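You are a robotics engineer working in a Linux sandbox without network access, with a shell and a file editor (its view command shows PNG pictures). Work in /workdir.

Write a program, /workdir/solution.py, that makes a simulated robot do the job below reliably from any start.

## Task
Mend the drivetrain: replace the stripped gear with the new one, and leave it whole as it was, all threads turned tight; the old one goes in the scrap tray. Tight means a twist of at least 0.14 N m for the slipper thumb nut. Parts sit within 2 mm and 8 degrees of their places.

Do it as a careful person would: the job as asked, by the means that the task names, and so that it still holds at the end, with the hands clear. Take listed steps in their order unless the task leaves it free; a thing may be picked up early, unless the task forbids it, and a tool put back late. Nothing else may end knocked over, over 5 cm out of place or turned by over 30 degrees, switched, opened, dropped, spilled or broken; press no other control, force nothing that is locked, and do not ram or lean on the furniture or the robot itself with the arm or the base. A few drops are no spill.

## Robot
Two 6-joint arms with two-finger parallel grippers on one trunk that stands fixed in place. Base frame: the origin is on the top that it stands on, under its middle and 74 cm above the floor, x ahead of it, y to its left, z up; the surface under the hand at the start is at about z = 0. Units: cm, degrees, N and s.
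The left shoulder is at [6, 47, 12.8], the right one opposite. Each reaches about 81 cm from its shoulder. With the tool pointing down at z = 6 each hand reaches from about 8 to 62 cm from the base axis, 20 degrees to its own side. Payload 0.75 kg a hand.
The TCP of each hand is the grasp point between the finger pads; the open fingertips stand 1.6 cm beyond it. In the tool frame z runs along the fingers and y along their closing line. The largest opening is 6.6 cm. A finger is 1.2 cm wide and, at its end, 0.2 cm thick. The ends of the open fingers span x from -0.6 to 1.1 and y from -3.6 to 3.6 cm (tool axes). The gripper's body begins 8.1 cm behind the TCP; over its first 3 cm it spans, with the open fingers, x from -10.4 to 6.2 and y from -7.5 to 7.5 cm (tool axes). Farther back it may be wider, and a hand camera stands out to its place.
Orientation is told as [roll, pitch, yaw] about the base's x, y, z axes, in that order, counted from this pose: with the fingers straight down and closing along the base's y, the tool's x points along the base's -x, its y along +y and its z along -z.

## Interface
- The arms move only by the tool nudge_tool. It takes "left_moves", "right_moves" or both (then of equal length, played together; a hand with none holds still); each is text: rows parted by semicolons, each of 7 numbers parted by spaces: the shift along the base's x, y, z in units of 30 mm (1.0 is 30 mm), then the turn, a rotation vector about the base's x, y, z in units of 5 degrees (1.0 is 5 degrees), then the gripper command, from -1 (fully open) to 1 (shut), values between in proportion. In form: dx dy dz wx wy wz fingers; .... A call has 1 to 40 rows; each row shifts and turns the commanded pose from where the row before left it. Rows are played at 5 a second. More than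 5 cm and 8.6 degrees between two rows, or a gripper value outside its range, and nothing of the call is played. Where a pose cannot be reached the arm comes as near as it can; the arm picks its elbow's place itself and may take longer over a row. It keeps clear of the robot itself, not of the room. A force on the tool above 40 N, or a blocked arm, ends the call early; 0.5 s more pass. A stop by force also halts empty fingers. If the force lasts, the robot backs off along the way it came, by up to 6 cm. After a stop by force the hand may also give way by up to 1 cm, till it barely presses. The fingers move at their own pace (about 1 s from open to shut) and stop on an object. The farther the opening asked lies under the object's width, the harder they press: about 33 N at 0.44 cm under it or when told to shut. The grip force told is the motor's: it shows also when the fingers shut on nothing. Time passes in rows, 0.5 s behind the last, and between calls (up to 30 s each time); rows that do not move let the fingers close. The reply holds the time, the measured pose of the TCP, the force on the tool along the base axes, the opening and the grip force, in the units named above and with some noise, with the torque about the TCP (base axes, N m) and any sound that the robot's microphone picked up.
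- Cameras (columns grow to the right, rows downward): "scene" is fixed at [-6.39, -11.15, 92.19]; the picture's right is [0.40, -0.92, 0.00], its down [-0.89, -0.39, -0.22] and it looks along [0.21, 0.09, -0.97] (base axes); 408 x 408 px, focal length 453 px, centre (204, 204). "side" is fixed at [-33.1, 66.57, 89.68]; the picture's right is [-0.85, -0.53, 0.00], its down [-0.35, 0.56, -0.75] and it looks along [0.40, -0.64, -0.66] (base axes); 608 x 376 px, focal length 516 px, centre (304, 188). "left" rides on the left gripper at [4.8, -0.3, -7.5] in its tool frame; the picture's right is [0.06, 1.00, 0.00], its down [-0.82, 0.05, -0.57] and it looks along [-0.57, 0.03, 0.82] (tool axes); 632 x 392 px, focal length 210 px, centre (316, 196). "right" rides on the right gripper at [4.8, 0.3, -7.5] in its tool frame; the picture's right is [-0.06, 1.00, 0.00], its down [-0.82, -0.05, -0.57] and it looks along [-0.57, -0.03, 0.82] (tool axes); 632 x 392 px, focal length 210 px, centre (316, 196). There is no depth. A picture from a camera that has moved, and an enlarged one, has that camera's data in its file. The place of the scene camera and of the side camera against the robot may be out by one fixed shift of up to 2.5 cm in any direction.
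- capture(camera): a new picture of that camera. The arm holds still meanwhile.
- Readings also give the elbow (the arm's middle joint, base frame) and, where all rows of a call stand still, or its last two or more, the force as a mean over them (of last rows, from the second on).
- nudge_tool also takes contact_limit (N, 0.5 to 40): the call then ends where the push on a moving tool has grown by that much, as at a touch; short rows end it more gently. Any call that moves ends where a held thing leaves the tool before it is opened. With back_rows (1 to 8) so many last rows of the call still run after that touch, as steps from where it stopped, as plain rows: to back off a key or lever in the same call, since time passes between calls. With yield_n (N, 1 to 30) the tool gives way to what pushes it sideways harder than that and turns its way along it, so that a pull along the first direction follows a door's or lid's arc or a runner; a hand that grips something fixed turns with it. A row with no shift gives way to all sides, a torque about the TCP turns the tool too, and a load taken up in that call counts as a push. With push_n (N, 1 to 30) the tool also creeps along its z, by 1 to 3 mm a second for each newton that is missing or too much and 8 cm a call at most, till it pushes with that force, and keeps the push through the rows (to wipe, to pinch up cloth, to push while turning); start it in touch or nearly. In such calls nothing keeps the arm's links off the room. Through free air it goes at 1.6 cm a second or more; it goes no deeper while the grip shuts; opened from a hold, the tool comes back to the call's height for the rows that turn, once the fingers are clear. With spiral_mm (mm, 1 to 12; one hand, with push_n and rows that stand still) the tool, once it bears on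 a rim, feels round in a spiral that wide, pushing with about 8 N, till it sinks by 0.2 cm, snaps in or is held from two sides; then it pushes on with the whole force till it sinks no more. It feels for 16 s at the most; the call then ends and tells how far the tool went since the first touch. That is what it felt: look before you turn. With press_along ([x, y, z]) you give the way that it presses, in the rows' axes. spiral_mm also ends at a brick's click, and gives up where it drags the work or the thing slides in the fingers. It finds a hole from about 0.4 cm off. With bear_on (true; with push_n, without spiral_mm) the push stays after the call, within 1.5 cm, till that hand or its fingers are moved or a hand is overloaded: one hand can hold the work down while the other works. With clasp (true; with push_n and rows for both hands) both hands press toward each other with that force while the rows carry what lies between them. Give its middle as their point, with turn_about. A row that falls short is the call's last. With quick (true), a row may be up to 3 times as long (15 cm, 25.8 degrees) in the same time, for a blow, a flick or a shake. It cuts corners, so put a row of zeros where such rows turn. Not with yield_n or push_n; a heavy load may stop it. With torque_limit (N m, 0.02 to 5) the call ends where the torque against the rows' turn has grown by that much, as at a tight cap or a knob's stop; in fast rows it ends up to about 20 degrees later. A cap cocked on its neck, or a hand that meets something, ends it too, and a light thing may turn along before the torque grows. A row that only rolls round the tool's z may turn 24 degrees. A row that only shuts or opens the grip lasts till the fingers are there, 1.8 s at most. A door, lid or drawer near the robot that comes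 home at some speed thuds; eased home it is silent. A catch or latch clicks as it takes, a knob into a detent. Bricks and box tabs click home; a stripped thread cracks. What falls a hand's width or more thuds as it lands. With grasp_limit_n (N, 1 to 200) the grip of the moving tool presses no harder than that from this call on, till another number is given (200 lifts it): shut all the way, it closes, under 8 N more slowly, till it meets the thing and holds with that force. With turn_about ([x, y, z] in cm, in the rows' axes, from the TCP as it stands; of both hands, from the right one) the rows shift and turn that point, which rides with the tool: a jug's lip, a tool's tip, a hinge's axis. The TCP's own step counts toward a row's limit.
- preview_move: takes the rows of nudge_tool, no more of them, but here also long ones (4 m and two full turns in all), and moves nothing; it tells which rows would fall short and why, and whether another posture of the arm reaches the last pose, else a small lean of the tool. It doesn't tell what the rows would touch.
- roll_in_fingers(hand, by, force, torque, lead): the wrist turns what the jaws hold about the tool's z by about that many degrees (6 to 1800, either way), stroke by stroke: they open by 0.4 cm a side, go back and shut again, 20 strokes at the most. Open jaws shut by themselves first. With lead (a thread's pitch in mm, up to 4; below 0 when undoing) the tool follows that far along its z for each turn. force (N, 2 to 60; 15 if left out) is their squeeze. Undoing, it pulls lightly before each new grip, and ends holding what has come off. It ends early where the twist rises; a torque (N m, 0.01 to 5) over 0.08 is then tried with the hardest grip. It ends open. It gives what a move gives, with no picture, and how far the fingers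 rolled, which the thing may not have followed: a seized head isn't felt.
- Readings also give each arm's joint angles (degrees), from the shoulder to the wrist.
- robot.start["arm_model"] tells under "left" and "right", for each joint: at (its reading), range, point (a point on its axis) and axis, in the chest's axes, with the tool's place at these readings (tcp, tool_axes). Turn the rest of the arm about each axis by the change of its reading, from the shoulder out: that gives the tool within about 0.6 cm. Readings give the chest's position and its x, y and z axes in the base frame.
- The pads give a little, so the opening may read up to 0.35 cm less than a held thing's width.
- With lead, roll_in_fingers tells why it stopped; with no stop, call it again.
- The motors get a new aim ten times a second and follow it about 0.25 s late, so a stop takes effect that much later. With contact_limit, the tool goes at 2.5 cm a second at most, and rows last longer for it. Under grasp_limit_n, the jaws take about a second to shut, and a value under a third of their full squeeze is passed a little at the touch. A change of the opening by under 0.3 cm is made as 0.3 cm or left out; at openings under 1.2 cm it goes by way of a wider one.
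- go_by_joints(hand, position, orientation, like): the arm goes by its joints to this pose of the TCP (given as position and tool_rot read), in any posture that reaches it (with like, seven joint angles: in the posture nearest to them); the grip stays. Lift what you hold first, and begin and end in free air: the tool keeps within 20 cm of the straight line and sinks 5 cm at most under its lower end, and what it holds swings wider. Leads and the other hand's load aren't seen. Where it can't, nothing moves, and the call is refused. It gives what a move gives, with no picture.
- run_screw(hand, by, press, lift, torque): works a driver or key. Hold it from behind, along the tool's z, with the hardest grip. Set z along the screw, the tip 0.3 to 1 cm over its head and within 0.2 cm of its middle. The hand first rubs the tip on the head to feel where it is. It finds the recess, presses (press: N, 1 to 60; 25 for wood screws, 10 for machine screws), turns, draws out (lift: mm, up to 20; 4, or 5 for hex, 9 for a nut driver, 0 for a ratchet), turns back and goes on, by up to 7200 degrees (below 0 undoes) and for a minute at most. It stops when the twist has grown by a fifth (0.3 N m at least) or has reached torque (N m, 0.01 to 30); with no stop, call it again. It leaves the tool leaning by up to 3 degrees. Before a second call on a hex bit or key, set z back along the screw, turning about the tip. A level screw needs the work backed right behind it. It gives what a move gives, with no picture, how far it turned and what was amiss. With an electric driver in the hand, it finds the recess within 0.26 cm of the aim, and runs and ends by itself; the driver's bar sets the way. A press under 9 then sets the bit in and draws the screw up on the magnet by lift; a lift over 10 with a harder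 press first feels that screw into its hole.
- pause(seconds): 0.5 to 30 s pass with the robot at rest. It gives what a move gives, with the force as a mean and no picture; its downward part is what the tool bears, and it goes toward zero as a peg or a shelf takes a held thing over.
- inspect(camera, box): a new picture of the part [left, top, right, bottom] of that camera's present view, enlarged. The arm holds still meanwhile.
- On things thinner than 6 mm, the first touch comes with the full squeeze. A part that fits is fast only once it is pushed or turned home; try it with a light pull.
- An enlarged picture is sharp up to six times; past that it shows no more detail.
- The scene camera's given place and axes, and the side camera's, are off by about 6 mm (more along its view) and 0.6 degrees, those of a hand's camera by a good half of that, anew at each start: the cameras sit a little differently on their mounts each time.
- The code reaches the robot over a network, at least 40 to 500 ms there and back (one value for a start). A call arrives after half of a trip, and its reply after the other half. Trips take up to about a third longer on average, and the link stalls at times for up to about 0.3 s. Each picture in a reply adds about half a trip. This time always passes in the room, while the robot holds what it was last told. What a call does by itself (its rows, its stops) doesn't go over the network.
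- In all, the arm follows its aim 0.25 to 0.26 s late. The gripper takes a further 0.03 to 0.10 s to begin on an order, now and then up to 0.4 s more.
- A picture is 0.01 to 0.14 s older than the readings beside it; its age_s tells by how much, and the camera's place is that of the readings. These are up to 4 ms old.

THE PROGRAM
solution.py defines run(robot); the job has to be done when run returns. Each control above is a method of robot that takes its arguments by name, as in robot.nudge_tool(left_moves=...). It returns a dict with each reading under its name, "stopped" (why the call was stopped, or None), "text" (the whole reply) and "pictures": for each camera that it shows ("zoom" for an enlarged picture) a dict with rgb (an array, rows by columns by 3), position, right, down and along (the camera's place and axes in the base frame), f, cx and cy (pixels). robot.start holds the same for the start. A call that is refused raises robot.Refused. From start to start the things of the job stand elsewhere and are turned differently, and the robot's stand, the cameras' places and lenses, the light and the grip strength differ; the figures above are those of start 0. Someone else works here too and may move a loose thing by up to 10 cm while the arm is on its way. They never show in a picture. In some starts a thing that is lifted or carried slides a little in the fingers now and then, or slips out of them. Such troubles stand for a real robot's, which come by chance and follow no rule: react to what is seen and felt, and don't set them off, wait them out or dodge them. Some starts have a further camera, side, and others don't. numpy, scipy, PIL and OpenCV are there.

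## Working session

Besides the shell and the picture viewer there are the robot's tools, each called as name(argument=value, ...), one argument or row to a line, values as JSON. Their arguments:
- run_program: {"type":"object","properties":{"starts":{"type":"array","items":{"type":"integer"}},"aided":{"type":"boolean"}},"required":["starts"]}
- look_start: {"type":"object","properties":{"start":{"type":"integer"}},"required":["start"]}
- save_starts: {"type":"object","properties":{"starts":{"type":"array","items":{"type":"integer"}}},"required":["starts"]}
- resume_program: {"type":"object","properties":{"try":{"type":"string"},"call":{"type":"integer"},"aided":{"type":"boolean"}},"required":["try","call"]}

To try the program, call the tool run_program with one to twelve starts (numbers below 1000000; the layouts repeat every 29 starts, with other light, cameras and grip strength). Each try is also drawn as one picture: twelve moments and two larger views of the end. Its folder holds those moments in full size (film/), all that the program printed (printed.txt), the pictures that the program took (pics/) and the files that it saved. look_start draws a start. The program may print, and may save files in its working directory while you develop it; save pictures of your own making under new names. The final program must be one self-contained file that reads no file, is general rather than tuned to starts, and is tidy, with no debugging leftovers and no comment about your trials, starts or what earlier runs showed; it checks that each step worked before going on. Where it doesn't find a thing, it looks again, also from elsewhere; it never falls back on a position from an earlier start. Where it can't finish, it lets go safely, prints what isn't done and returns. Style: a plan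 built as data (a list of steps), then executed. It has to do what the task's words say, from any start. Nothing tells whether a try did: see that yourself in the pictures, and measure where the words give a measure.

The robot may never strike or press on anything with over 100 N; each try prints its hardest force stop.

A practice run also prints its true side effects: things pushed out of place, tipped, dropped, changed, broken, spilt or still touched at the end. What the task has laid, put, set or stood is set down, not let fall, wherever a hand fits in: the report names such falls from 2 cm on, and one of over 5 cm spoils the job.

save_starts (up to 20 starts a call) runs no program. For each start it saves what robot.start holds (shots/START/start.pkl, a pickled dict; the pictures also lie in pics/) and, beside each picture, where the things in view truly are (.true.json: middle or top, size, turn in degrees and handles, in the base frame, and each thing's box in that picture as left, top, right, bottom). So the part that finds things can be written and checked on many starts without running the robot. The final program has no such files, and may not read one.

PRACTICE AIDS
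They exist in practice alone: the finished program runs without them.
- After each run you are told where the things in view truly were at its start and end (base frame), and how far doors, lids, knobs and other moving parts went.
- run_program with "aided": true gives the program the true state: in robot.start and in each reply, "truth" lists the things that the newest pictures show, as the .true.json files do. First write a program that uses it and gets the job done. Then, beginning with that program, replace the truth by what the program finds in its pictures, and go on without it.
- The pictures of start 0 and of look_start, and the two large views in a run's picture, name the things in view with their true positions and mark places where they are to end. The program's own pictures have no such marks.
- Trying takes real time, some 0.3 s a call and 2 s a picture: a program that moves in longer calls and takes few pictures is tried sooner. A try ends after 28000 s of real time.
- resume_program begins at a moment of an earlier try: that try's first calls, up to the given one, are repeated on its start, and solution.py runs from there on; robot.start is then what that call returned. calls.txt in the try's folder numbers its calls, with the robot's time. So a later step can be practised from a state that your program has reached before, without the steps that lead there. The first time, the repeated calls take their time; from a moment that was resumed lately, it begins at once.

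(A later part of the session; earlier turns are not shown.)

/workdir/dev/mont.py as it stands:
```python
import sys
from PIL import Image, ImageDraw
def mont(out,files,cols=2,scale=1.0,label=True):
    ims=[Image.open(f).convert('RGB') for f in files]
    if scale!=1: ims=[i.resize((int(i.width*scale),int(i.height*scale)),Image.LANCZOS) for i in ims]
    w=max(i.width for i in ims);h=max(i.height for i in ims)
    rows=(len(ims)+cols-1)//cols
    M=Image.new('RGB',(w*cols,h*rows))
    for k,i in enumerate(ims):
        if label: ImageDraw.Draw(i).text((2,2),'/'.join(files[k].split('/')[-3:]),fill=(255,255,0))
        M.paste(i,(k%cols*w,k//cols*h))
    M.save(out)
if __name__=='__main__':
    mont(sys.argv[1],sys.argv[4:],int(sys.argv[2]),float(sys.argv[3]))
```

run_program(
  starts=[7028,7029,7030,7031,7032,7033,7034,7035,7036,7037,7038,7039],
)

```text
start 7028: the program ran to its end; ended at 833 s after 544 calls; force stops 0; side effects: none; picture: runs/061_start7028/film.png
truly, at the start (base frame, cm): motor unit middle [15.2, -5.7, 4.5], turned -114.0 degrees; new gear middle [18.1, 22.2, 1.9], turned -94.0 degrees; slipper thumb nut middle [15.9, -4.3, 9.2], turned -114.0 degrees; stripped gear middle [15.9, -4.3, 8.0], turned -114.0 degrees; scrap top [14.2, -25.8, 0.4], turned -104.0 degrees; leaflet middle [41.8, 1.6, 13.3], turned -73.0 degrees; scrap tray middle [14.2, -25.8, 1.4], turned -104.0 degrees; orange phase lead middle [40.3, -45.9, 1.0]; second lead board middle [42.8, -45.9, 0.4], turned -90.0 degrees; orange bullet plug middle [49.5, -43.7, 1.3], turned -90.0 degrees; spares board middle [15.6, 22.4, 1.0], turned -94.0 degrees; blue phase lead middle [40.4, 41.7, 1.0]; blue bullet plug middle [49.5, 39.5, 1.3], turned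 -90.0 degrees
truly, at the end (base frame, cm): motor unit middle [15.2, -5.7, 4.5], turned -114.0 degrees; new gear middle [15.8, -4.2, 8.0], turned -114.0 degrees; slipper thumb nut middle [15.9, -4.3, 9.2], turned -30.0 degrees; stripped gear middle [13.7, -25.8, 0.9], turned -158.0 degrees; scrap top [14.3, -25.6, 0.4], turned -104.0 degrees; scrap tray middle [14.3, -25.6, 1.4], turned -104.0 degrees; spares board middle [15.6, 22.5, 1.0], turned -94.0 degrees; blue phase lead middle [40.4, 41.7, 1.0]; orange phase lead middle [40.3, -45.9, 1.0]; first lead board middle [42.8, 46.2, 0.4], turned -90.0 degrees; yellow phase lead middle [40.3, 50.7, 1.0]; second lead board middle [42.8, -45.9, 0.4], turned -90.0 degrees; blue bullet plug middle [49.5, 39.5, 1.3], turned -90.0 degrees; blue bullet plug middle [49.5, 43.9, 1.3], turned -90.0 degrees; orange bullet plug middle [49.5, -43.7, 1.3], turned -90.0 degrees; yellow bullet plug middle [49.5, 48.5, 1.3], turned -90.0 degrees
Done: find where the cameras sit on the hands.
Done: find the motor unit and the scrap tray.
Done: unscrew the thumb nut.
Done: set the nut aside.
Done: lift the stripped gear off.
Done: put the stripped gear in the scrap tray.
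Done: fit the new gear.
Done: start the nut on its thread.
Done: turn the nut tight.
Done: take the hands clear.

start 7029: the program ran to its end; ended at 906 s after 581 calls; force stops 0; side effects: none; picture: runs/061_start7029/film.png
truly, at the start (base frame, cm): motor unit middle [15.3, -3.8, 4.5], turned -105.0 degrees; new gear middle [12.2, 19.0, 1.9], turned -121.0 degrees; slipper thumb nut middle [15.7, -2.3, 9.2], turned -105.0 degrees; stripped gear middle [15.7, -2.3, 8.0], turned -105.0 degrees; scrap top [8.8, -21.9, 0.4], turned -90.0 degrees; leaflet middle [39.6, 0.9, 13.3], turned -94.0 degrees; orange bullet plug middle [44.5, -43.7, 1.3], turned -90.0 degrees; orange phase lead middle [35.3, -45.9, 1.0]; second lead board middle [37.8, -45.9, 0.4], turned -90.0 degrees; scrap tray middle [8.8, -21.9, 1.4], turned -90.0 degrees; orange bullet plug middle [44.5, -48.1, 1.3], turned -90.0 degrees; spares board middle [10.1, 20.3, 1.0], turned -121.0 degrees; blue bullet plug middle [44.5, 39.5, 1.3], turned -90.0 degrees; blue phase lead middle [35.4, 41.7, 1.0]
truly, at the end (base frame, cm): motor unit middle [15.3, -3.8, 4.5], turned -105.0 degrees; new gear middle [15.8, -2.3, 8.0], turned -105.0 degrees; slipper thumb nut middle [15.7, -2.3, 9.2], turned -106.0 degrees; stripped gear middle [8.1, -21.9, 0.9], turned -60.0 degrees; scrap top [8.7, -22.2, 0.4], turned -89.0 degrees; blue phase lead middle [35.4, 41.7, 1.0]; scrap tray middle [8.7, -22.2, 1.4], turned -89.0 degrees; spares board middle [10.1, 20.3, 1.0], turned -121.0 degrees; orange phase lead middle [35.3, -45.9, 1.0]; second lead board middle [37.8, -45.9, 0.4], turned -90.0 degrees; first lead board middle [37.8, 46.2, 0.4], turned -90.0 degrees; yellow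 phase lead middle [35.3, 50.7, 1.0]; blue bullet plug middle [44.5, 39.5, 1.3], turned -90.0 degrees; orange bullet plug middle [44.5, -43.7, 1.3], turned -90.0 degrees; blue bullet plug middle [44.5, 43.9, 1.3], turned -90.0 degrees; orange bullet plug middle [44.5, -48.1, 1.3], turned -90.0 degrees
Done: find where the cameras sit on the hands.
Done: find the motor unit and the scrap tray.
Done: unscrew the thumb nut.
Done: set the nut aside.
Done: lift the stripped gear off.
Done: put the stripped gear in the scrap tray.
Done: fit the new gear.
Done: start the nut on its thread.
Done: turn the nut tight.
Done: take the hands clear.

start 7030: the program ran to its end; ended at 758 s after 560 calls; force stops 0; side effects: none; picture: runs/061_start7030/film.png
truly, at the start (base frame, cm): motor unit middle [20.9, -6.9, 4.5], turned -69.0 degrees; new gear middle [16.8, 18.3, 1.9], turned -87.0 degrees; slipper thumb nut middle [20.3, -5.4, 9.2], turned -69.0 degrees; stripped gear middle [20.3, -5.4, 8.0], turned -69.0 degrees; scrap top [13.6, -26.8, 0.4], turned -59.0 degrees; leaflet middle [40.8, -4.6, 13.3], turned -92.0 degrees; orange phase lead middle [40.3, -50.9, 1.0]; orange bullet plug middle [49.5, -48.7, 1.3], turned -90.0 degrees; second lead board middle [42.8, -50.9, 0.4], turned -90.0 degrees; spares board middle [14.3, 18.2, 1.0], turned -87.0 degrees; scrap tray middle [13.6, -26.8, 1.4], turned -59.0 degrees; blue phase lead middle [40.4, 36.7, 1.0]; blue bullet plug middle [49.5, 34.5, 1.3], turned -90.0 degrees; blue bullet plug middle [49.5, 38.9, 1.3], turned -90.0 degrees; first lead board middle [42.8, 41.2, 0.4], turned -90.0 degrees; yellow phase lead middle [40.3, 45.7, 1.0]
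truly, at the end (base frame, cm): motor unit middle [20.9, -6.9, 4.5], turned -69.0 degrees; new gear middle [20.3, -5.4, 8.0], turned -70.0 degrees; slipper thumb nut middle [20.3, -5.4, 9.2], turned -16.0 degrees; stripped gear middle [13.6, -27.0, 0.9], turned 65.0 degrees; scrap top [13.6, -26.5, 0.4], turned -59.0 degrees; scrap tray middle [13.6, -26.5, 1.4], turned -59.0 degrees; spares board middle [14.3, 18.2, 1.0], turned -87.0 degrees; blue phase lead middle [40.4, 36.7, 1.0]; yellow phase lead middle [40.3, 45.7, 1.0]; first lead board middle [42.8, 41.2, 0.4], turned -90.0 degrees; orange phase lead middle [40.3, -50.9, 1.0]; blue bullet plug middle [49.5, 34.5, 1.3], turned -90.0 degrees; blue bullet plug middle [49.5, 38.9, 1.3], turned -90.0 degrees; leaflet middle [40.8, -4.6, 13.3], turned -92.0 degrees; second lead board middle [42.8, -50.9, 0.4], turned -90.0 degrees; yellow bullet plug middle [49.5, 43.5, 1.3], turned -90.0 degrees
Done: find where the cameras sit on the hands.
Done: find the motor unit and the scrap tray.
Done: unscrew the thumb nut.
Done: set the nut aside.
Done: lift the stripped gear off.
Done: put the stripped gear in the scrap tray.
Done: fit the new gear.
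Done: start the nut on its thread.
Done: turn the nut tight.
Done: take the hands clear.

start 7031: the program ran to its end; ended at 779 s after 562 calls; force stops 0; side effects: none; picture: runs/061_start7031/film.png
truly, at the start (base frame, cm): motor unit middle [20.3, -1.7, 4.5], turned -83.0 degrees; new gear middle [15.3, 23.0, 1.9], turned -86.0 degrees; slipper thumb nut middle [20.2, -0.1, 9.2], turned -83.0 degrees; stripped gear middle [20.2, -0.1, 8.0], turned -83.0 degrees; scrap top [17.0, -23.7, 0.4], turned -92.0 degrees; leaflet middle [43.6, -1.3, 13.3], turned -80.0 degrees; scrap tray middle [17.0, -23.7, 1.4], turned -92.0 degrees; spares board middle [12.8, 22.9, 1.0], turned -86.0 degrees; orange phase lead middle [40.3, -45.9, 1.0]; blue phase lead middle [40.4, 41.7, 1.0]; second lead board middle [42.8, -45.9, 0.4], turned -90.0 degrees; blue bullet plug middle [49.5, 39.5, 1.3], turned -90.0 degrees; orange bullet plug middle [49.5, -43.7, 1.3], turned -90.0 degrees; orange bullet plug middle [49.5, -48.1, 1.3], turned -90.0 degrees; blue bullet plug middle [49.5, 43.9, 1.3], turned -90.0 degrees; first lead board middle [42.8, 46.2, 0.4], turned -90.0 degrees
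truly, at the end (base frame, cm): motor unit middle [20.4, -1.8, 4.5], turned -84.0 degrees; new gear middle [20.2, -0.2, 8.0], turned -24.0 degrees; slipper thumb nut middle [20.2, -0.2, 9.2], turned -15.0 degrees; stripped gear middle [16.7, -24.0, 0.9], turned -25.0 degrees; scrap top [17.0, -23.6, 0.4], turned -92.0 degrees; scrap tray middle [17.0, -23.6, 1.4], turned -92.0 degrees; spares board middle [12.7, 22.9, 1.0], turned -85.0 degrees; blue phase lead middle [40.4, 41.7, 1.0]; orange phase lead middle [40.3, -45.9, 1.0]; second lead board middle [42.8, -45.9, 0.4], turned -90.0 degrees; first lead board middle [42.8, 46.2, 0.4], turned -90.0 degrees; yellow phase lead middle [40.3, 50.7, 1.0]; blue bullet plug middle [49.5, 39.5, 1.3], turned -90.0 degrees; orange bullet plug middle [49.5, -43.7, 1.3], turned -90.0 degrees; blue bullet plug middle [49.5, 43.9, 1.3], turned -90.0 degrees; orange bullet plug middle [49.5, -48.1, 1.3], turned -90.0 degrees
Done: find where the cameras sit on the hands.
Done: find the motor unit and the scrap tray.
Done: unscrew the thumb nut.
Done: set the nut aside.
Done: lift the stripped gear off.
Done: put the stripped gear in the scrap tray.
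Done: fit the new gear.
Done: start the nut on its thread.
Done: turn the nut tight.
Done: take the hands clear.

start 7032: the program ran to its end; ended at 844 s after 664 calls; force stops 0; side effects: none; picture: runs/061_start7032/film.png
truly, at the start (base frame, cm): motor unit middle [21.6, -1.9, 4.5], turned -77.0 degrees; new gear middle [17.6, 18.8, 1.9], turned -117.0 degrees; slipper thumb nut middle [21.2, -0.3, 9.2], turned -77.0 degrees; stripped gear middle [21.2, -0.3, 8.0], turned -77.0 degrees; scrap top [16.8, -25.1, 0.4], turned -105.0 degrees; leaflet middle [43.8, -4.0, 13.3], turned -96.0 degrees; scrap tray middle [16.8, -25.1, 1.4], turned -105.0 degrees; spares board middle [15.4, 19.9, 1.0], turned -117.0 degrees; blue phase lead middle [40.4, 41.7, 1.0]; blue bullet plug middle [49.5, 39.5, 1.3], turned -90.0 degrees; blue bullet plug middle [49.5, 43.9, 1.3], turned -90.0 degrees
truly, at the end (base frame, cm): motor unit middle [21.6, -1.9, 4.5], turned -77.0 degrees; new gear middle [21.2, -0.4, 8.0], turned -77.0 degrees; slipper thumb nut middle [21.2, -0.4, 9.2], turned 29.0 degrees; stripped gear middle [16.5, -25.3, 0.9], turned -14.0 degrees; scrap top [16.9, -24.9, 0.4], turned -105.0 degrees; scrap tray middle [16.9, -24.9, 1.4], turned -105.0 degrees; spares board middle [15.4, 19.9, 1.0], turned -117.0 degrees; blue phase lead middle [40.4, 41.7, 1.0]; orange phase lead middle [40.4, -45.9, 1.0]; second lead board middle [42.8, -45.9, 0.4], turned -90.0 degrees; first lead board middle [42.8, 46.2, 0.4], turned -90.0 degrees; yellow phase lead middle [40.3, 50.7, 1.0]; blue bullet plug middle [49.5, 39.5, 1.3], turned -90.0 degrees; orange bullet plug middle [49.6, -43.7, 1.3], turned -90.0 degrees; blue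 bullet plug middle [49.5, 43.9, 1.3], turned -90.0 degrees; leaflet middle [43.8, -4.0, 13.3], turned -96.0 degrees
Done: find where the cameras sit on the hands.
Done: find the motor unit and the scrap tray.
Done: unscrew the thumb nut.
Done: set the nut aside.
Done: lift the stripped gear off.
Done: put the stripped gear in the scrap tray.
Done: fit the new gear.
Done: start the nut on its thread.
Done: turn the nut tight.
Done: take the hands clear.

start 7033: the program ran to its end; ended at 799 s after 613 calls; force stops 0; side effects: none; picture: runs/061_start7033/film.png
truly, at the start (base frame, cm): motor unit middle [11.7, -4.4, 4.5], turned -87.0 degrees; new gear middle [11.0, 16.1, 1.9], turned -79.0 degrees; slipper thumb nut middle [11.6, -2.8, 9.2], turned -87.0 degrees; stripped gear middle [11.6, -2.8, 8.0], turned -87.0 degrees; scrap top [10.8, -25.8, 0.4], turned -118.0 degrees; leaflet middle [36.4, -8.6, 13.3], turned -80.0 degrees; spares board middle [8.5, 15.6, 1.0], turned -79.0 degrees; scrap tray middle [10.8, -25.8, 1.4], turned -118.0 degrees; orange bullet plug middle [44.5, -48.7, 1.3], turned -90.0 degrees; orange phase lead middle [35.3, -50.9, 1.0]; second lead board middle [37.8, -50.9, 0.4], turned -90.0 degrees; orange bullet plug middle [44.5, -53.1, 1.3], turned -90.0 degrees; blue phase lead middle [35.4, 36.7, 1.0]
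truly, at the end (base frame, cm): motor unit middle [12.1, -4.8, 4.5], turned -91.0 degrees; new gear middle [12.1, -3.2, 8.0], turned -92.0 degrees; slipper thumb nut middle [12.1, -3.2, 9.2], turned -9.0 degrees; stripped gear middle [9.6, -26.2, 0.9], turned -26.0 degrees; scrap top [10.6, -25.7, 0.4], turned -118.0 degrees; scrap tray middle [10.6, -25.7, 1.4], turned -118.0 degrees; blue phase lead middle [35.4, 36.7, 1.0]; first lead board middle [37.8, 41.2, 0.4], turned -90.0 degrees; yellow phase lead middle [35.3, 45.7, 1.0]; spares board middle [8.5, 15.6, 1.0], turned -78.0 degrees; leaflet middle [36.4, -8.6, 13.3], turned -80.0 degrees; blue bullet plug middle [44.5, 34.5, 1.3], turned -90.0 degrees; orange phase lead middle [35.3, -50.9, 1.0]; blue bullet plug middle [44.5, 38.9, 1.3], turned -90.0 degrees; second lead board middle [37.8, -50.9, 0.4], turned -90.0 degrees; yellow bullet plug middle [44.5, 43.5, 1.3], turned -90.0 degrees
Done: find where the cameras sit on the hands.
Done: find the motor unit and the scrap tray.
Done: unscrew the thumb nut.
Done: set the nut aside.
Done: lift the stripped gear off.
Done: put the stripped gear in the scrap tray.
Done: fit the new gear.
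Done: start the nut on its thread.
Done: turn the nut tight.
Done: take the hands clear.

start 7034: the program ran to its end; ended at 1128 s after 699 calls; force stops 0; side effects: none; picture: runs/061_start7034/film.png
truly, at the start (base frame, cm): motor unit middle [22.8, -1.6, 4.5], turned -87.0 degrees; new gear middle [18.1, 22.4, 1.9], turned -106.0 degrees; slipper thumb nut middle [22.7, 0.0, 9.2], turned -87.0 degrees; stripped gear middle [22.7, 0.0, 8.0], turned -87.0 degrees; scrap top [13.0, -23.5, 0.4], turned -84.0 degrees; leaflet middle [42.6, 0.6, 13.3], turned -85.0 degrees; scrap tray middle [13.0, -23.5, 1.4], turned -84.0 degrees; spares board middle [15.7, 23.1, 1.0], turned -106.0 degrees; orange phase lead middle [40.3, -45.9, 1.0]; blue phase lead middle [40.4, 41.7, 1.0]; blue bullet plug middle [49.5, 39.5, 1.3], turned -90.0 degrees; second lead board middle [42.8, -45.9, 0.4], turned -90.0 degrees; orange bullet plug middle [49.5, -43.7, 1.3], turned -90.0 degrees; blue bullet plug middle [49.5, 43.9, 1.3], turned -90.0 degrees; orange bullet plug middle [49.5, -48.1, 1.3], turned -90.0 degrees; first lead board middle [42.8, 46.2, 0.4], turned -90.0 degrees
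truly, at the end (base frame, cm): motor unit middle [22.8, -1.6, 4.5], turned -87.0 degrees; new gear middle [22.7, 0.0, 8.0], turned -79.0 degrees; slipper thumb nut middle [22.7, 0.0, 9.2], turned -92.0 degrees; stripped gear middle [12.7, -23.7, 0.9], turned -25.0 degrees; scrap top [13.1, -23.2, 0.4], turned -84.0 degrees; spares board middle [15.7, 23.1, 1.0], turned -106.0 degrees; scrap tray middle [13.1, -23.2, 1.4], turned -84.0 degrees; blue phase lead middle [40.4, 41.7, 1.0]; orange phase lead middle [40.3, -45.9, 1.0]; second lead board middle [42.8, -45.9, 0.4], turned -90.0 degrees; first lead board middle [42.8, 46.2, 0.4], turned -90.0 degrees; yellow phase lead middle [40.3, 50.7, 1.0]; orange bullet plug middle [49.5, -43.7, 1.3], turned -90.0 degrees; blue bullet plug middle [49.5, 39.5, 1.3], turned -90.0 degrees; blue bullet plug middle [49.5, 43.9, 1.3], turned -90.0 degrees; orange bullet plug middle [49.5, -48.1, 1.3], turned -90.0 degrees
Done: find where the cameras sit on the hands.
Done: find the motor unit and the scrap tray.
Done: unscrew the thumb nut.
Done: set the nut aside.
Done: lift the stripped gear off.
Done: put the stripped gear in the scrap tray.
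Done: fit the new gear.
Done: start the nut on its thread.
Done: turn the nut tight.
Done: take the hands clear.

start 7035: the program ran to its end; ended at 811 s after 636 calls; force stops 0; side effects: none; picture: runs/061_start7035/film.png
truly, at the start (base frame, cm): motor unit middle [18.0, 0.8, 4.5], turned -89.0 degrees; new gear middle [17.3, 23.0, 1.9], turned -72.0 degrees; slipper thumb nut middle [18.0, 2.4, 9.2], turned -89.0 degrees; stripped gear middle [18.0, 2.4, 8.0], turned -89.0 degrees; scrap top [15.8, -19.8, 0.4], turned -94.0 degrees; leaflet middle [39.7, -2.0, 13.3], turned -84.0 degrees; spares board middle [14.9, 22.3, 1.0], turned -72.0 degrees; scrap tray middle [15.8, -19.8, 1.4], turned -94.0 degrees; blue phase lead middle [40.4, 41.7, 1.0]; first lead board middle [42.8, 46.2, 0.4], turned -90.0 degrees; yellow phase lead middle [40.3, 50.7, 1.0]
truly, at the end (base frame, cm): motor unit middle [18.0, 0.8, 4.5], turned -89.0 degrees; new gear middle [18.0, 2.4, 8.0], turned -29.0 degrees; slipper thumb nut middle [18.0, 2.4, 9.2], turned -34.0 degrees; stripped gear middle [15.0, -19.8, 0.9], turned -56.0 degrees; scrap top [15.5, -20.2, 0.4], turned -94.0 degrees; spares board middle [14.9, 22.3, 1.0], turned -72.0 degrees; scrap tray middle [15.5, -20.2, 1.4], turned -94.0 degrees; blue phase lead middle [40.4, 41.7, 1.0]; orange phase lead middle [40.4, -45.9, 1.0]; second lead board middle [42.8, -45.9, 0.4], turned -90.0 degrees; first lead board middle [42.8, 46.2, 0.4], turned -90.0 degrees; yellow phase lead middle [40.3, 50.7, 1.0]; blue bullet plug middle [49.5, 39.5, 1.3], turned -90.0 degrees; orange bullet plug middle [49.6, -43.7, 1.3], turned -90.0 degrees; blue bullet plug middle [49.5, 43.9,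 1.3], turned -90.0 degrees; leaflet middle [39.7, -2.0, 13.3], turned -84.0 degrees
Done: find where the cameras sit on the hands.
Done: find the motor unit and the scrap tray.
Done: unscrew the thumb nut.
Done: set the nut aside.
Done: lift the stripped gear off.
Done: put the stripped gear in the scrap tray.
Done: fit the new gear.
Done: start the nut on its thread.
Done: turn the nut tight.
Done: take the hands clear.

start 7036: the program ran to its end; ended at 878 s after 537 calls; force stops 0; side effects: none; picture: runs/061_start7036/film.png
truly, at the start (base frame, cm): motor unit middle [18.2, -1.2, 4.5], turned -117.0 degrees; new gear middle [17.7, 23.0, 1.9], turned -84.0 degrees; slipper thumb nut middle [19.0, 0.2, 9.2], turned -117.0 degrees; stripped gear middle [19.0, 0.2, 8.0], turned -117.0 degrees; scrap top [17.0, -24.7, 0.4], turned -75.0 degrees; leaflet middle [41.7, -0.9, 13.3], turned -88.0 degrees; scrap tray middle [17.0, -24.7, 1.4], turned -75.0 degrees; spares board middle [15.2, 22.7, 1.0], turned -84.0 degrees; blue phase lead middle [40.4, 41.7, 1.0]; blue bullet plug middle [49.5, 39.5, 1.3], turned -90.0 degrees; orange phase lead middle [40.3, -45.9, 1.0]; first lead board middle [42.8, 46.2, 0.4], turned -90.0 degrees; blue bullet plug middle [49.5, 43.9, 1.3], turned -90.0 degrees; second lead board middle [42.8, -45.9, 0.4], turned -90.0 degrees; orange bullet plug middle [49.5, -43.7, 1.3], turned -90.0 degrees; yellow phase lead middle [40.3, 50.7, 1.0]
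truly, at the end (base frame, cm): motor unit middle [18.5, -1.7, 4.5], turned -121.0 degrees; new gear middle [19.3, -0.3, 8.0], turned -61.0 degrees; slipper thumb nut middle [19.3, -0.3, 9.2], turned -20.0 degrees; stripped gear middle [16.9, -24.9, 0.9], turned 167.0 degrees; scrap top [17.0, -24.7, 0.4], turned -75.0 degrees; scrap tray middle [17.0, -24.7, 1.4], turned -75.0 degrees; spares board middle [15.2, 22.7, 1.0], turned -84.0 degrees; blue phase lead middle [40.4, 41.7, 1.0]; orange phase lead middle [40.3, -45.9, 1.0]; first lead board middle [42.8, 46.2, 0.4], turned -90.0 degrees; yellow phase lead middle [40.3, 50.7, 1.0]; second lead board middle [42.8, -45.9, 0.4], turned -90.0 degrees; blue bullet plug middle [49.5, 39.5, 1.3], turned -90.0 degrees; blue bullet plug middle [49.5, 43.9, 1.3], turned -90.0 degrees; orange bullet plug middle [49.5, -43.7, 1.3], turned -90.0 degrees; yellow bullet plug middle [49.5, 48.5, 1.3], turned -90.0 degrees
Done: find where the cameras sit on the hands.
Done: find the motor unit and the scrap tray.
Done: unscrew the thumb nut.
Done: set the nut aside.
Done: lift the stripped gear off.
Done: put the stripped gear in the scrap tray.
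Done: fit the new gear.
Done: start the nut on its thread.
Done: turn the nut tight.
Done: take the hands clear.

start 7037: the program ran to its end; ended at 1106 s after 614 calls; force stops 0; side effects: none; picture: runs/061_start7037/film.png
truly, at the start (base frame, cm): motor unit middle [20.4, 1.1, 4.5], turned -77.0 degrees; new gear middle [17.3, 22.4, 1.9], turned -107.0 degrees; slipper thumb nut middle [20.0, 2.6, 9.2], turned -77.0 degrees; stripped gear middle [20.0, 2.6, 8.0], turned -77.0 degrees; scrap top [14.9, -20.1, 0.4], turned -92.0 degrees; leaflet middle [44.3, -2.8, 13.3], turned -82.0 degrees; scrap tray middle [14.9, -20.1, 1.4], turned -92.0 degrees; spares board middle [14.9, 23.1, 1.0], turned -107.0 degrees; blue phase lead middle [40.4, 41.7, 1.0]; blue bullet plug middle [49.5, 39.5, 1.3], turned -90.0 degrees; orange phase lead middle [40.3, -45.9, 1.0]; second lead board middle [42.8, -45.9, 0.4], turned -90.0 degrees; orange bullet plug middle [49.5, -43.7, 1.3], turned -90.0 degrees; first lead board middle [42.8, 46.2, 0.4], turned -90.0 degrees; blue bullet plug middle [49.5, 43.9, 1.3], turned -90.0 degrees; orange bullet plug middle [49.5, -48.1, 1.3], turned -90.0 degrees
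truly, at the end (base frame, cm): motor unit middle [20.4, 1.1, 4.5], turned -77.0 degrees; new gear middle [20.0, 2.6, 8.0], turned -77.0 degrees; slipper thumb nut middle [20.0, 2.6, 9.2], turned -95.0 degrees; stripped gear middle [14.8, -19.8, 0.9], turned -46.0 degrees; scrap top [15.0, -19.8, 0.4], turned -92.0 degrees; spares board middle [14.8, 23.1, 1.0], turned -106.0 degrees; scrap tray middle [15.0, -19.8, 1.4], turned -92.0 degrees; blue phase lead middle [40.4, 41.7, 1.0]; orange phase lead middle [40.3, -45.9, 1.0]; second lead board middle [42.8, -45.9, 0.4], turned -90.0 degrees; first lead board middle [42.8, 46.2, 0.4], turned -90.0 degrees; yellow phase lead middle [40.3, 50.7, 1.0]; blue bullet plug middle [49.5, 39.5, 1.3], turned -90.0 degrees; orange bullet plug middle [49.5, -43.7, 1.3], turned -90.0 degrees; blue bullet plug middle [49.5, 43.9, 1.3], turned -90.0 degrees; orange bullet plug middle [49.5, -48.1, 1.3], turned -90.0 degrees
Done: find where the cameras sit on the hands.
Done: find the motor unit and the scrap tray.
Done: unscrew the thumb nut.
Trying to set the nut aside: the nut has slipped from the fingers.
Done: set the nut aside.
Done: lift the stripped gear off.
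Done: put the stripped gear in the scrap tray.
Done: fit the new gear.
Done: start the nut on its thread.
Done: turn the nut tight.
Done: take the hands clear.

start 7038: the program ran to its end; ended at 836 s after 516 calls; force stops 0; side effects: none; picture: runs/061_start7038/film.png
truly, at the start (base frame, cm): motor unit middle [16.8, -1.9, 4.5], turned -102.0 degrees; new gear middle [18.0, 19.6, 1.9], turned -88.0 degrees; slipper thumb nut middle [17.2, -0.3, 9.2], turned -102.0 degrees; stripped gear middle [17.2, -0.3, 8.0], turned -102.0 degrees; scrap top [16.0, -23.9, 0.4], turned -95.0 degrees; leaflet middle [40.1, -1.3, 13.3], turned -88.0 degrees; scrap tray middle [16.0, -23.9, 1.4], turned -95.0 degrees; spares board middle [15.5, 19.5, 1.0], turned -88.0 degrees; blue phase lead middle [40.4, 41.7, 1.0]; orange phase lead middle [40.4, -45.9, 1.0]; blue bullet plug middle [49.5, 39.5, 1.3], turned -90.0 degrees; second lead board middle [42.8, -45.9, 0.4], turned -90.0 degrees; orange bullet plug middle [49.6, -43.7, 1.3], turned -90.0 degrees; blue bullet plug middle [49.5, 43.9, 1.3], turned -90.0 degrees; first lead board middle [42.8, 46.2, 0.4], turned -90.0 degrees; orange bullet plug middle [49.6, -48.1, 1.3], turned -90.0 degrees
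truly, at the end (base frame, cm): motor unit middle [16.8, -1.9, 4.5], turned -102.0 degrees; new gear middle [17.1, -0.4, 8.0], turned -42.0 degrees; slipper thumb nut middle [17.2, -0.3, 9.2], turned -61.0 degrees; stripped gear middle [15.6, -24.2, 0.9], turned -172.0 degrees; scrap top [15.9, -24.3, 0.4], turned -95.0 degrees; scrap tray middle [15.9, -24.3, 1.4], turned -95.0 degrees; spares board middle [15.5, 19.5, 1.0], turned -88.0 degrees; blue phase lead middle [40.4, 41.7, 1.0]; orange phase lead middle [40.4, -45.9, 1.0]; first lead board middle [42.8, 46.2, 0.4], turned -90.0 degrees; second lead board middle [42.8, -45.9, 0.4], turned -90.0 degrees; yellow phase lead middle [40.3, 50.7, 1.0]; blue bullet plug middle [49.5, 39.5, 1.3], turned -90.0 degrees; blue bullet plug middle [49.5, 43.9, 1.3], turned -90.0 degrees; orange bullet plug middle [49.6, -43.7, 1.3], turned -90.0 degrees; leaflet middle [40.1, -1.3, 13.3], turned -88.0 degrees
Done: find where the cameras sit on the hands.
Done: find the motor unit and the scrap tray.
Done: unscrew the thumb nut.
Done: set the nut aside.
Done: lift the stripped gear off.
Done: put the stripped gear in the scrap tray.
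Done: fit the new gear.
Done: start the nut on its thread.
Done: turn the nut tight.
Done: take the hands clear.

start 7039: the program ran to its end; ended at 882 s after 592 calls; force stops 0; side effects: none; picture: runs/061_start7039/film.png
truly, at the start (base frame, cm): motor unit middle [14.2, -1.4, 4.5], turned -69.0 degrees; new gear middle [13.2, 22.5, 1.9], turned -108.0 degrees; slipper thumb nut middle [13.7, 0.1, 9.2], turned -69.0 degrees; stripped gear middle [13.7, 0.1, 8.0], turned -69.0 degrees; scrap top [9.8, -25.2, 0.4], turned -87.0 degrees; leaflet middle [37.4, -4.8, 13.3], turned -90.0 degrees; scrap tray middle [9.8, -25.2, 1.4], turned -87.0 degrees; spares board middle [10.8, 23.3, 1.0], turned -108.0 degrees; orange phase lead middle [35.3, -45.9, 1.0]; orange bullet plug middle [44.5, -43.7, 1.3], turned -90.0 degrees; blue bullet plug middle [44.5, 39.5, 1.3], turned -90.0 degrees; second lead board middle [37.8, -45.9, 0.4], turned -90.0 degrees; blue phase lead middle [35.4, 41.7, 1.0]; orange bullet plug middle [44.5, -48.1, 1.3], turned -90.0 degrees; blue bullet plug middle [44.5, 43.9, 1.3], turned -90.0 degrees; first lead board middle [37.8, 46.2, 0.4], turned -90.0 degrees
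truly, at the end (base frame, cm): motor unit middle [14.3, -1.4, 4.5], turned -69.0 degrees; new gear middle [13.7, 0.1, 8.0], turned -69.0 degrees; slipper thumb nut middle [13.7, 0.1, 9.2], turned -14.0 degrees; stripped gear middle [9.2, -25.5, 0.9], turned -33.0 degrees; scrap top [9.7, -25.3, 0.4], turned -87.0 degrees; scrap tray middle [9.7, -25.3, 1.4], turned -87.0 degrees; spares board middle [10.8, 23.3, 1.0], turned -108.0 degrees; blue phase lead middle [35.4, 41.7, 1.0]; orange phase lead middle [35.3, -45.9, 1.0]; second lead board middle [37.8, -45.9, 0.4], turned -90.0 degrees; first lead board middle [37.8, 46.2, 0.4], turned -90.0 degrees; yellow phase lead middle [35.3, 50.7, 1.0]; blue bullet plug middle [44.5, 39.5, 1.3], turned -90.0 degrees; orange bullet plug middle [44.5, -43.7, 1.3], turned -90.0 degrees; blue bullet plug middle [44.5, 43.9, 1.3], turned -90.0 degrees; leaflet middle [37.4, -4.8, 13.3], turned -90.0 degrees
Done: find where the cameras sit on the hands.
Done: find the motor unit and the scrap tray.
Done: unscrew the thumb nut.
Done: set the nut aside.
Done: lift the stripped gear off.
Done: put the stripped gear in the scrap tray.
Done: fit the new gear.
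Done: start the nut on its thread.
Done: turn the nut tight.
Done: take the hands clear.
```

```bash
cd /workdir && python3 dev/mont.py /tmp/end.png 4 0.5 $(for d in runs/061_start*; do ls $d/pics/*_zoom.png | sort -t/ -k4 -n | tail -2 | head -1; done) && P=runs/061_start7037/pics && ls $P/*.png | sed 's/.*\///' | awk -F_ '$1>190 && $1<300' | tr '\n' ' '
```

```text
197_zoom.png 198_zoom.png 202_zoom.png 209_zoom.png 210_zoom.png 214_zoom.png 220_zoom.png 221_zoom.png 224_zoom.png 228_right.png 231_zoom.png 232_right.png 233_zoom.png 234_zoom.png 238_zoom.png 242_zoom.png 247_zoom.png 249_zoom.png 252_zoom.png 257_zoom.png 259_zoom.png 260_zoom.png 273_zoom.png 274_zoom.png 279_zoom.png 281_left.png 282_zoom.png 284_zoom.png 286_zoom.png 292_zoom.png 299_zoom.png 
```

View /tmp/end.png

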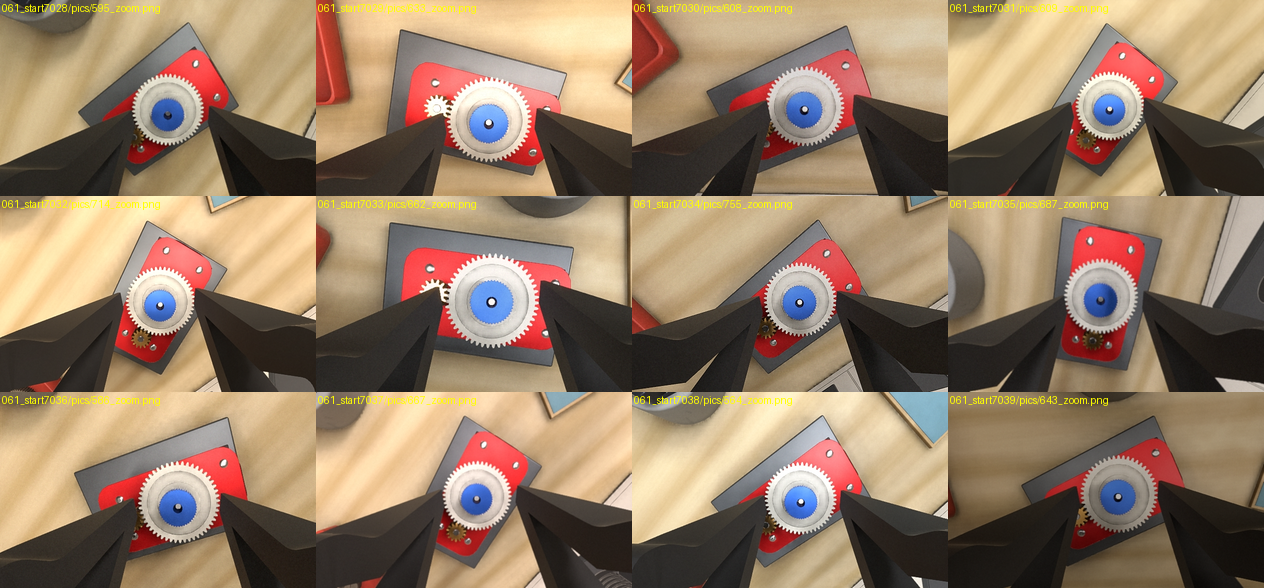

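```bash
cd /workdir && P=runs/061_start7037/pics && python3 dev/mont.py /tmp/m.png 4 0.5 $P/220_zoom.png $P/221_zoom.png $P/224_zoom.png $P/228_right.png $P/231_zoom.png $P/232_right.png $P/233_zoom.png $P/234_zoom.png $P/238_zoom.png $P/242_zoom.png $P/247_zoom.png $P/249_zoom.png; md5sum solution.py keep/final_f.py
```

```text
5b4eadd6be74d0536defa3ca83685b33  solution.py
5b4eadd6be74d0536defa3ca83685b33  keep/final_f.py
```

View /tmp/m.png

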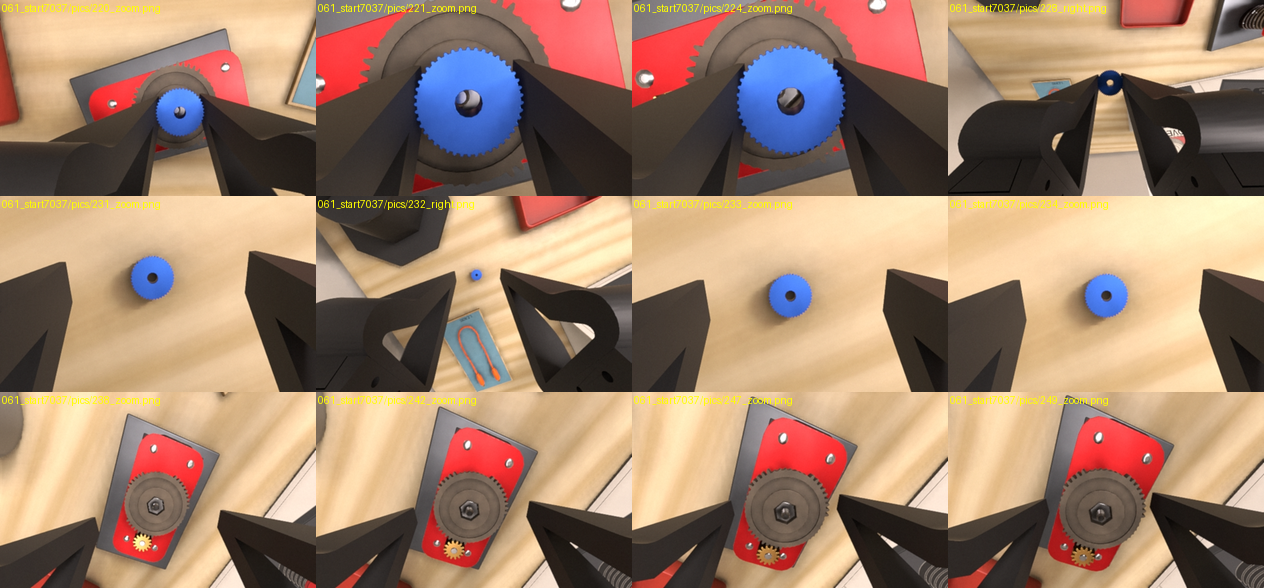

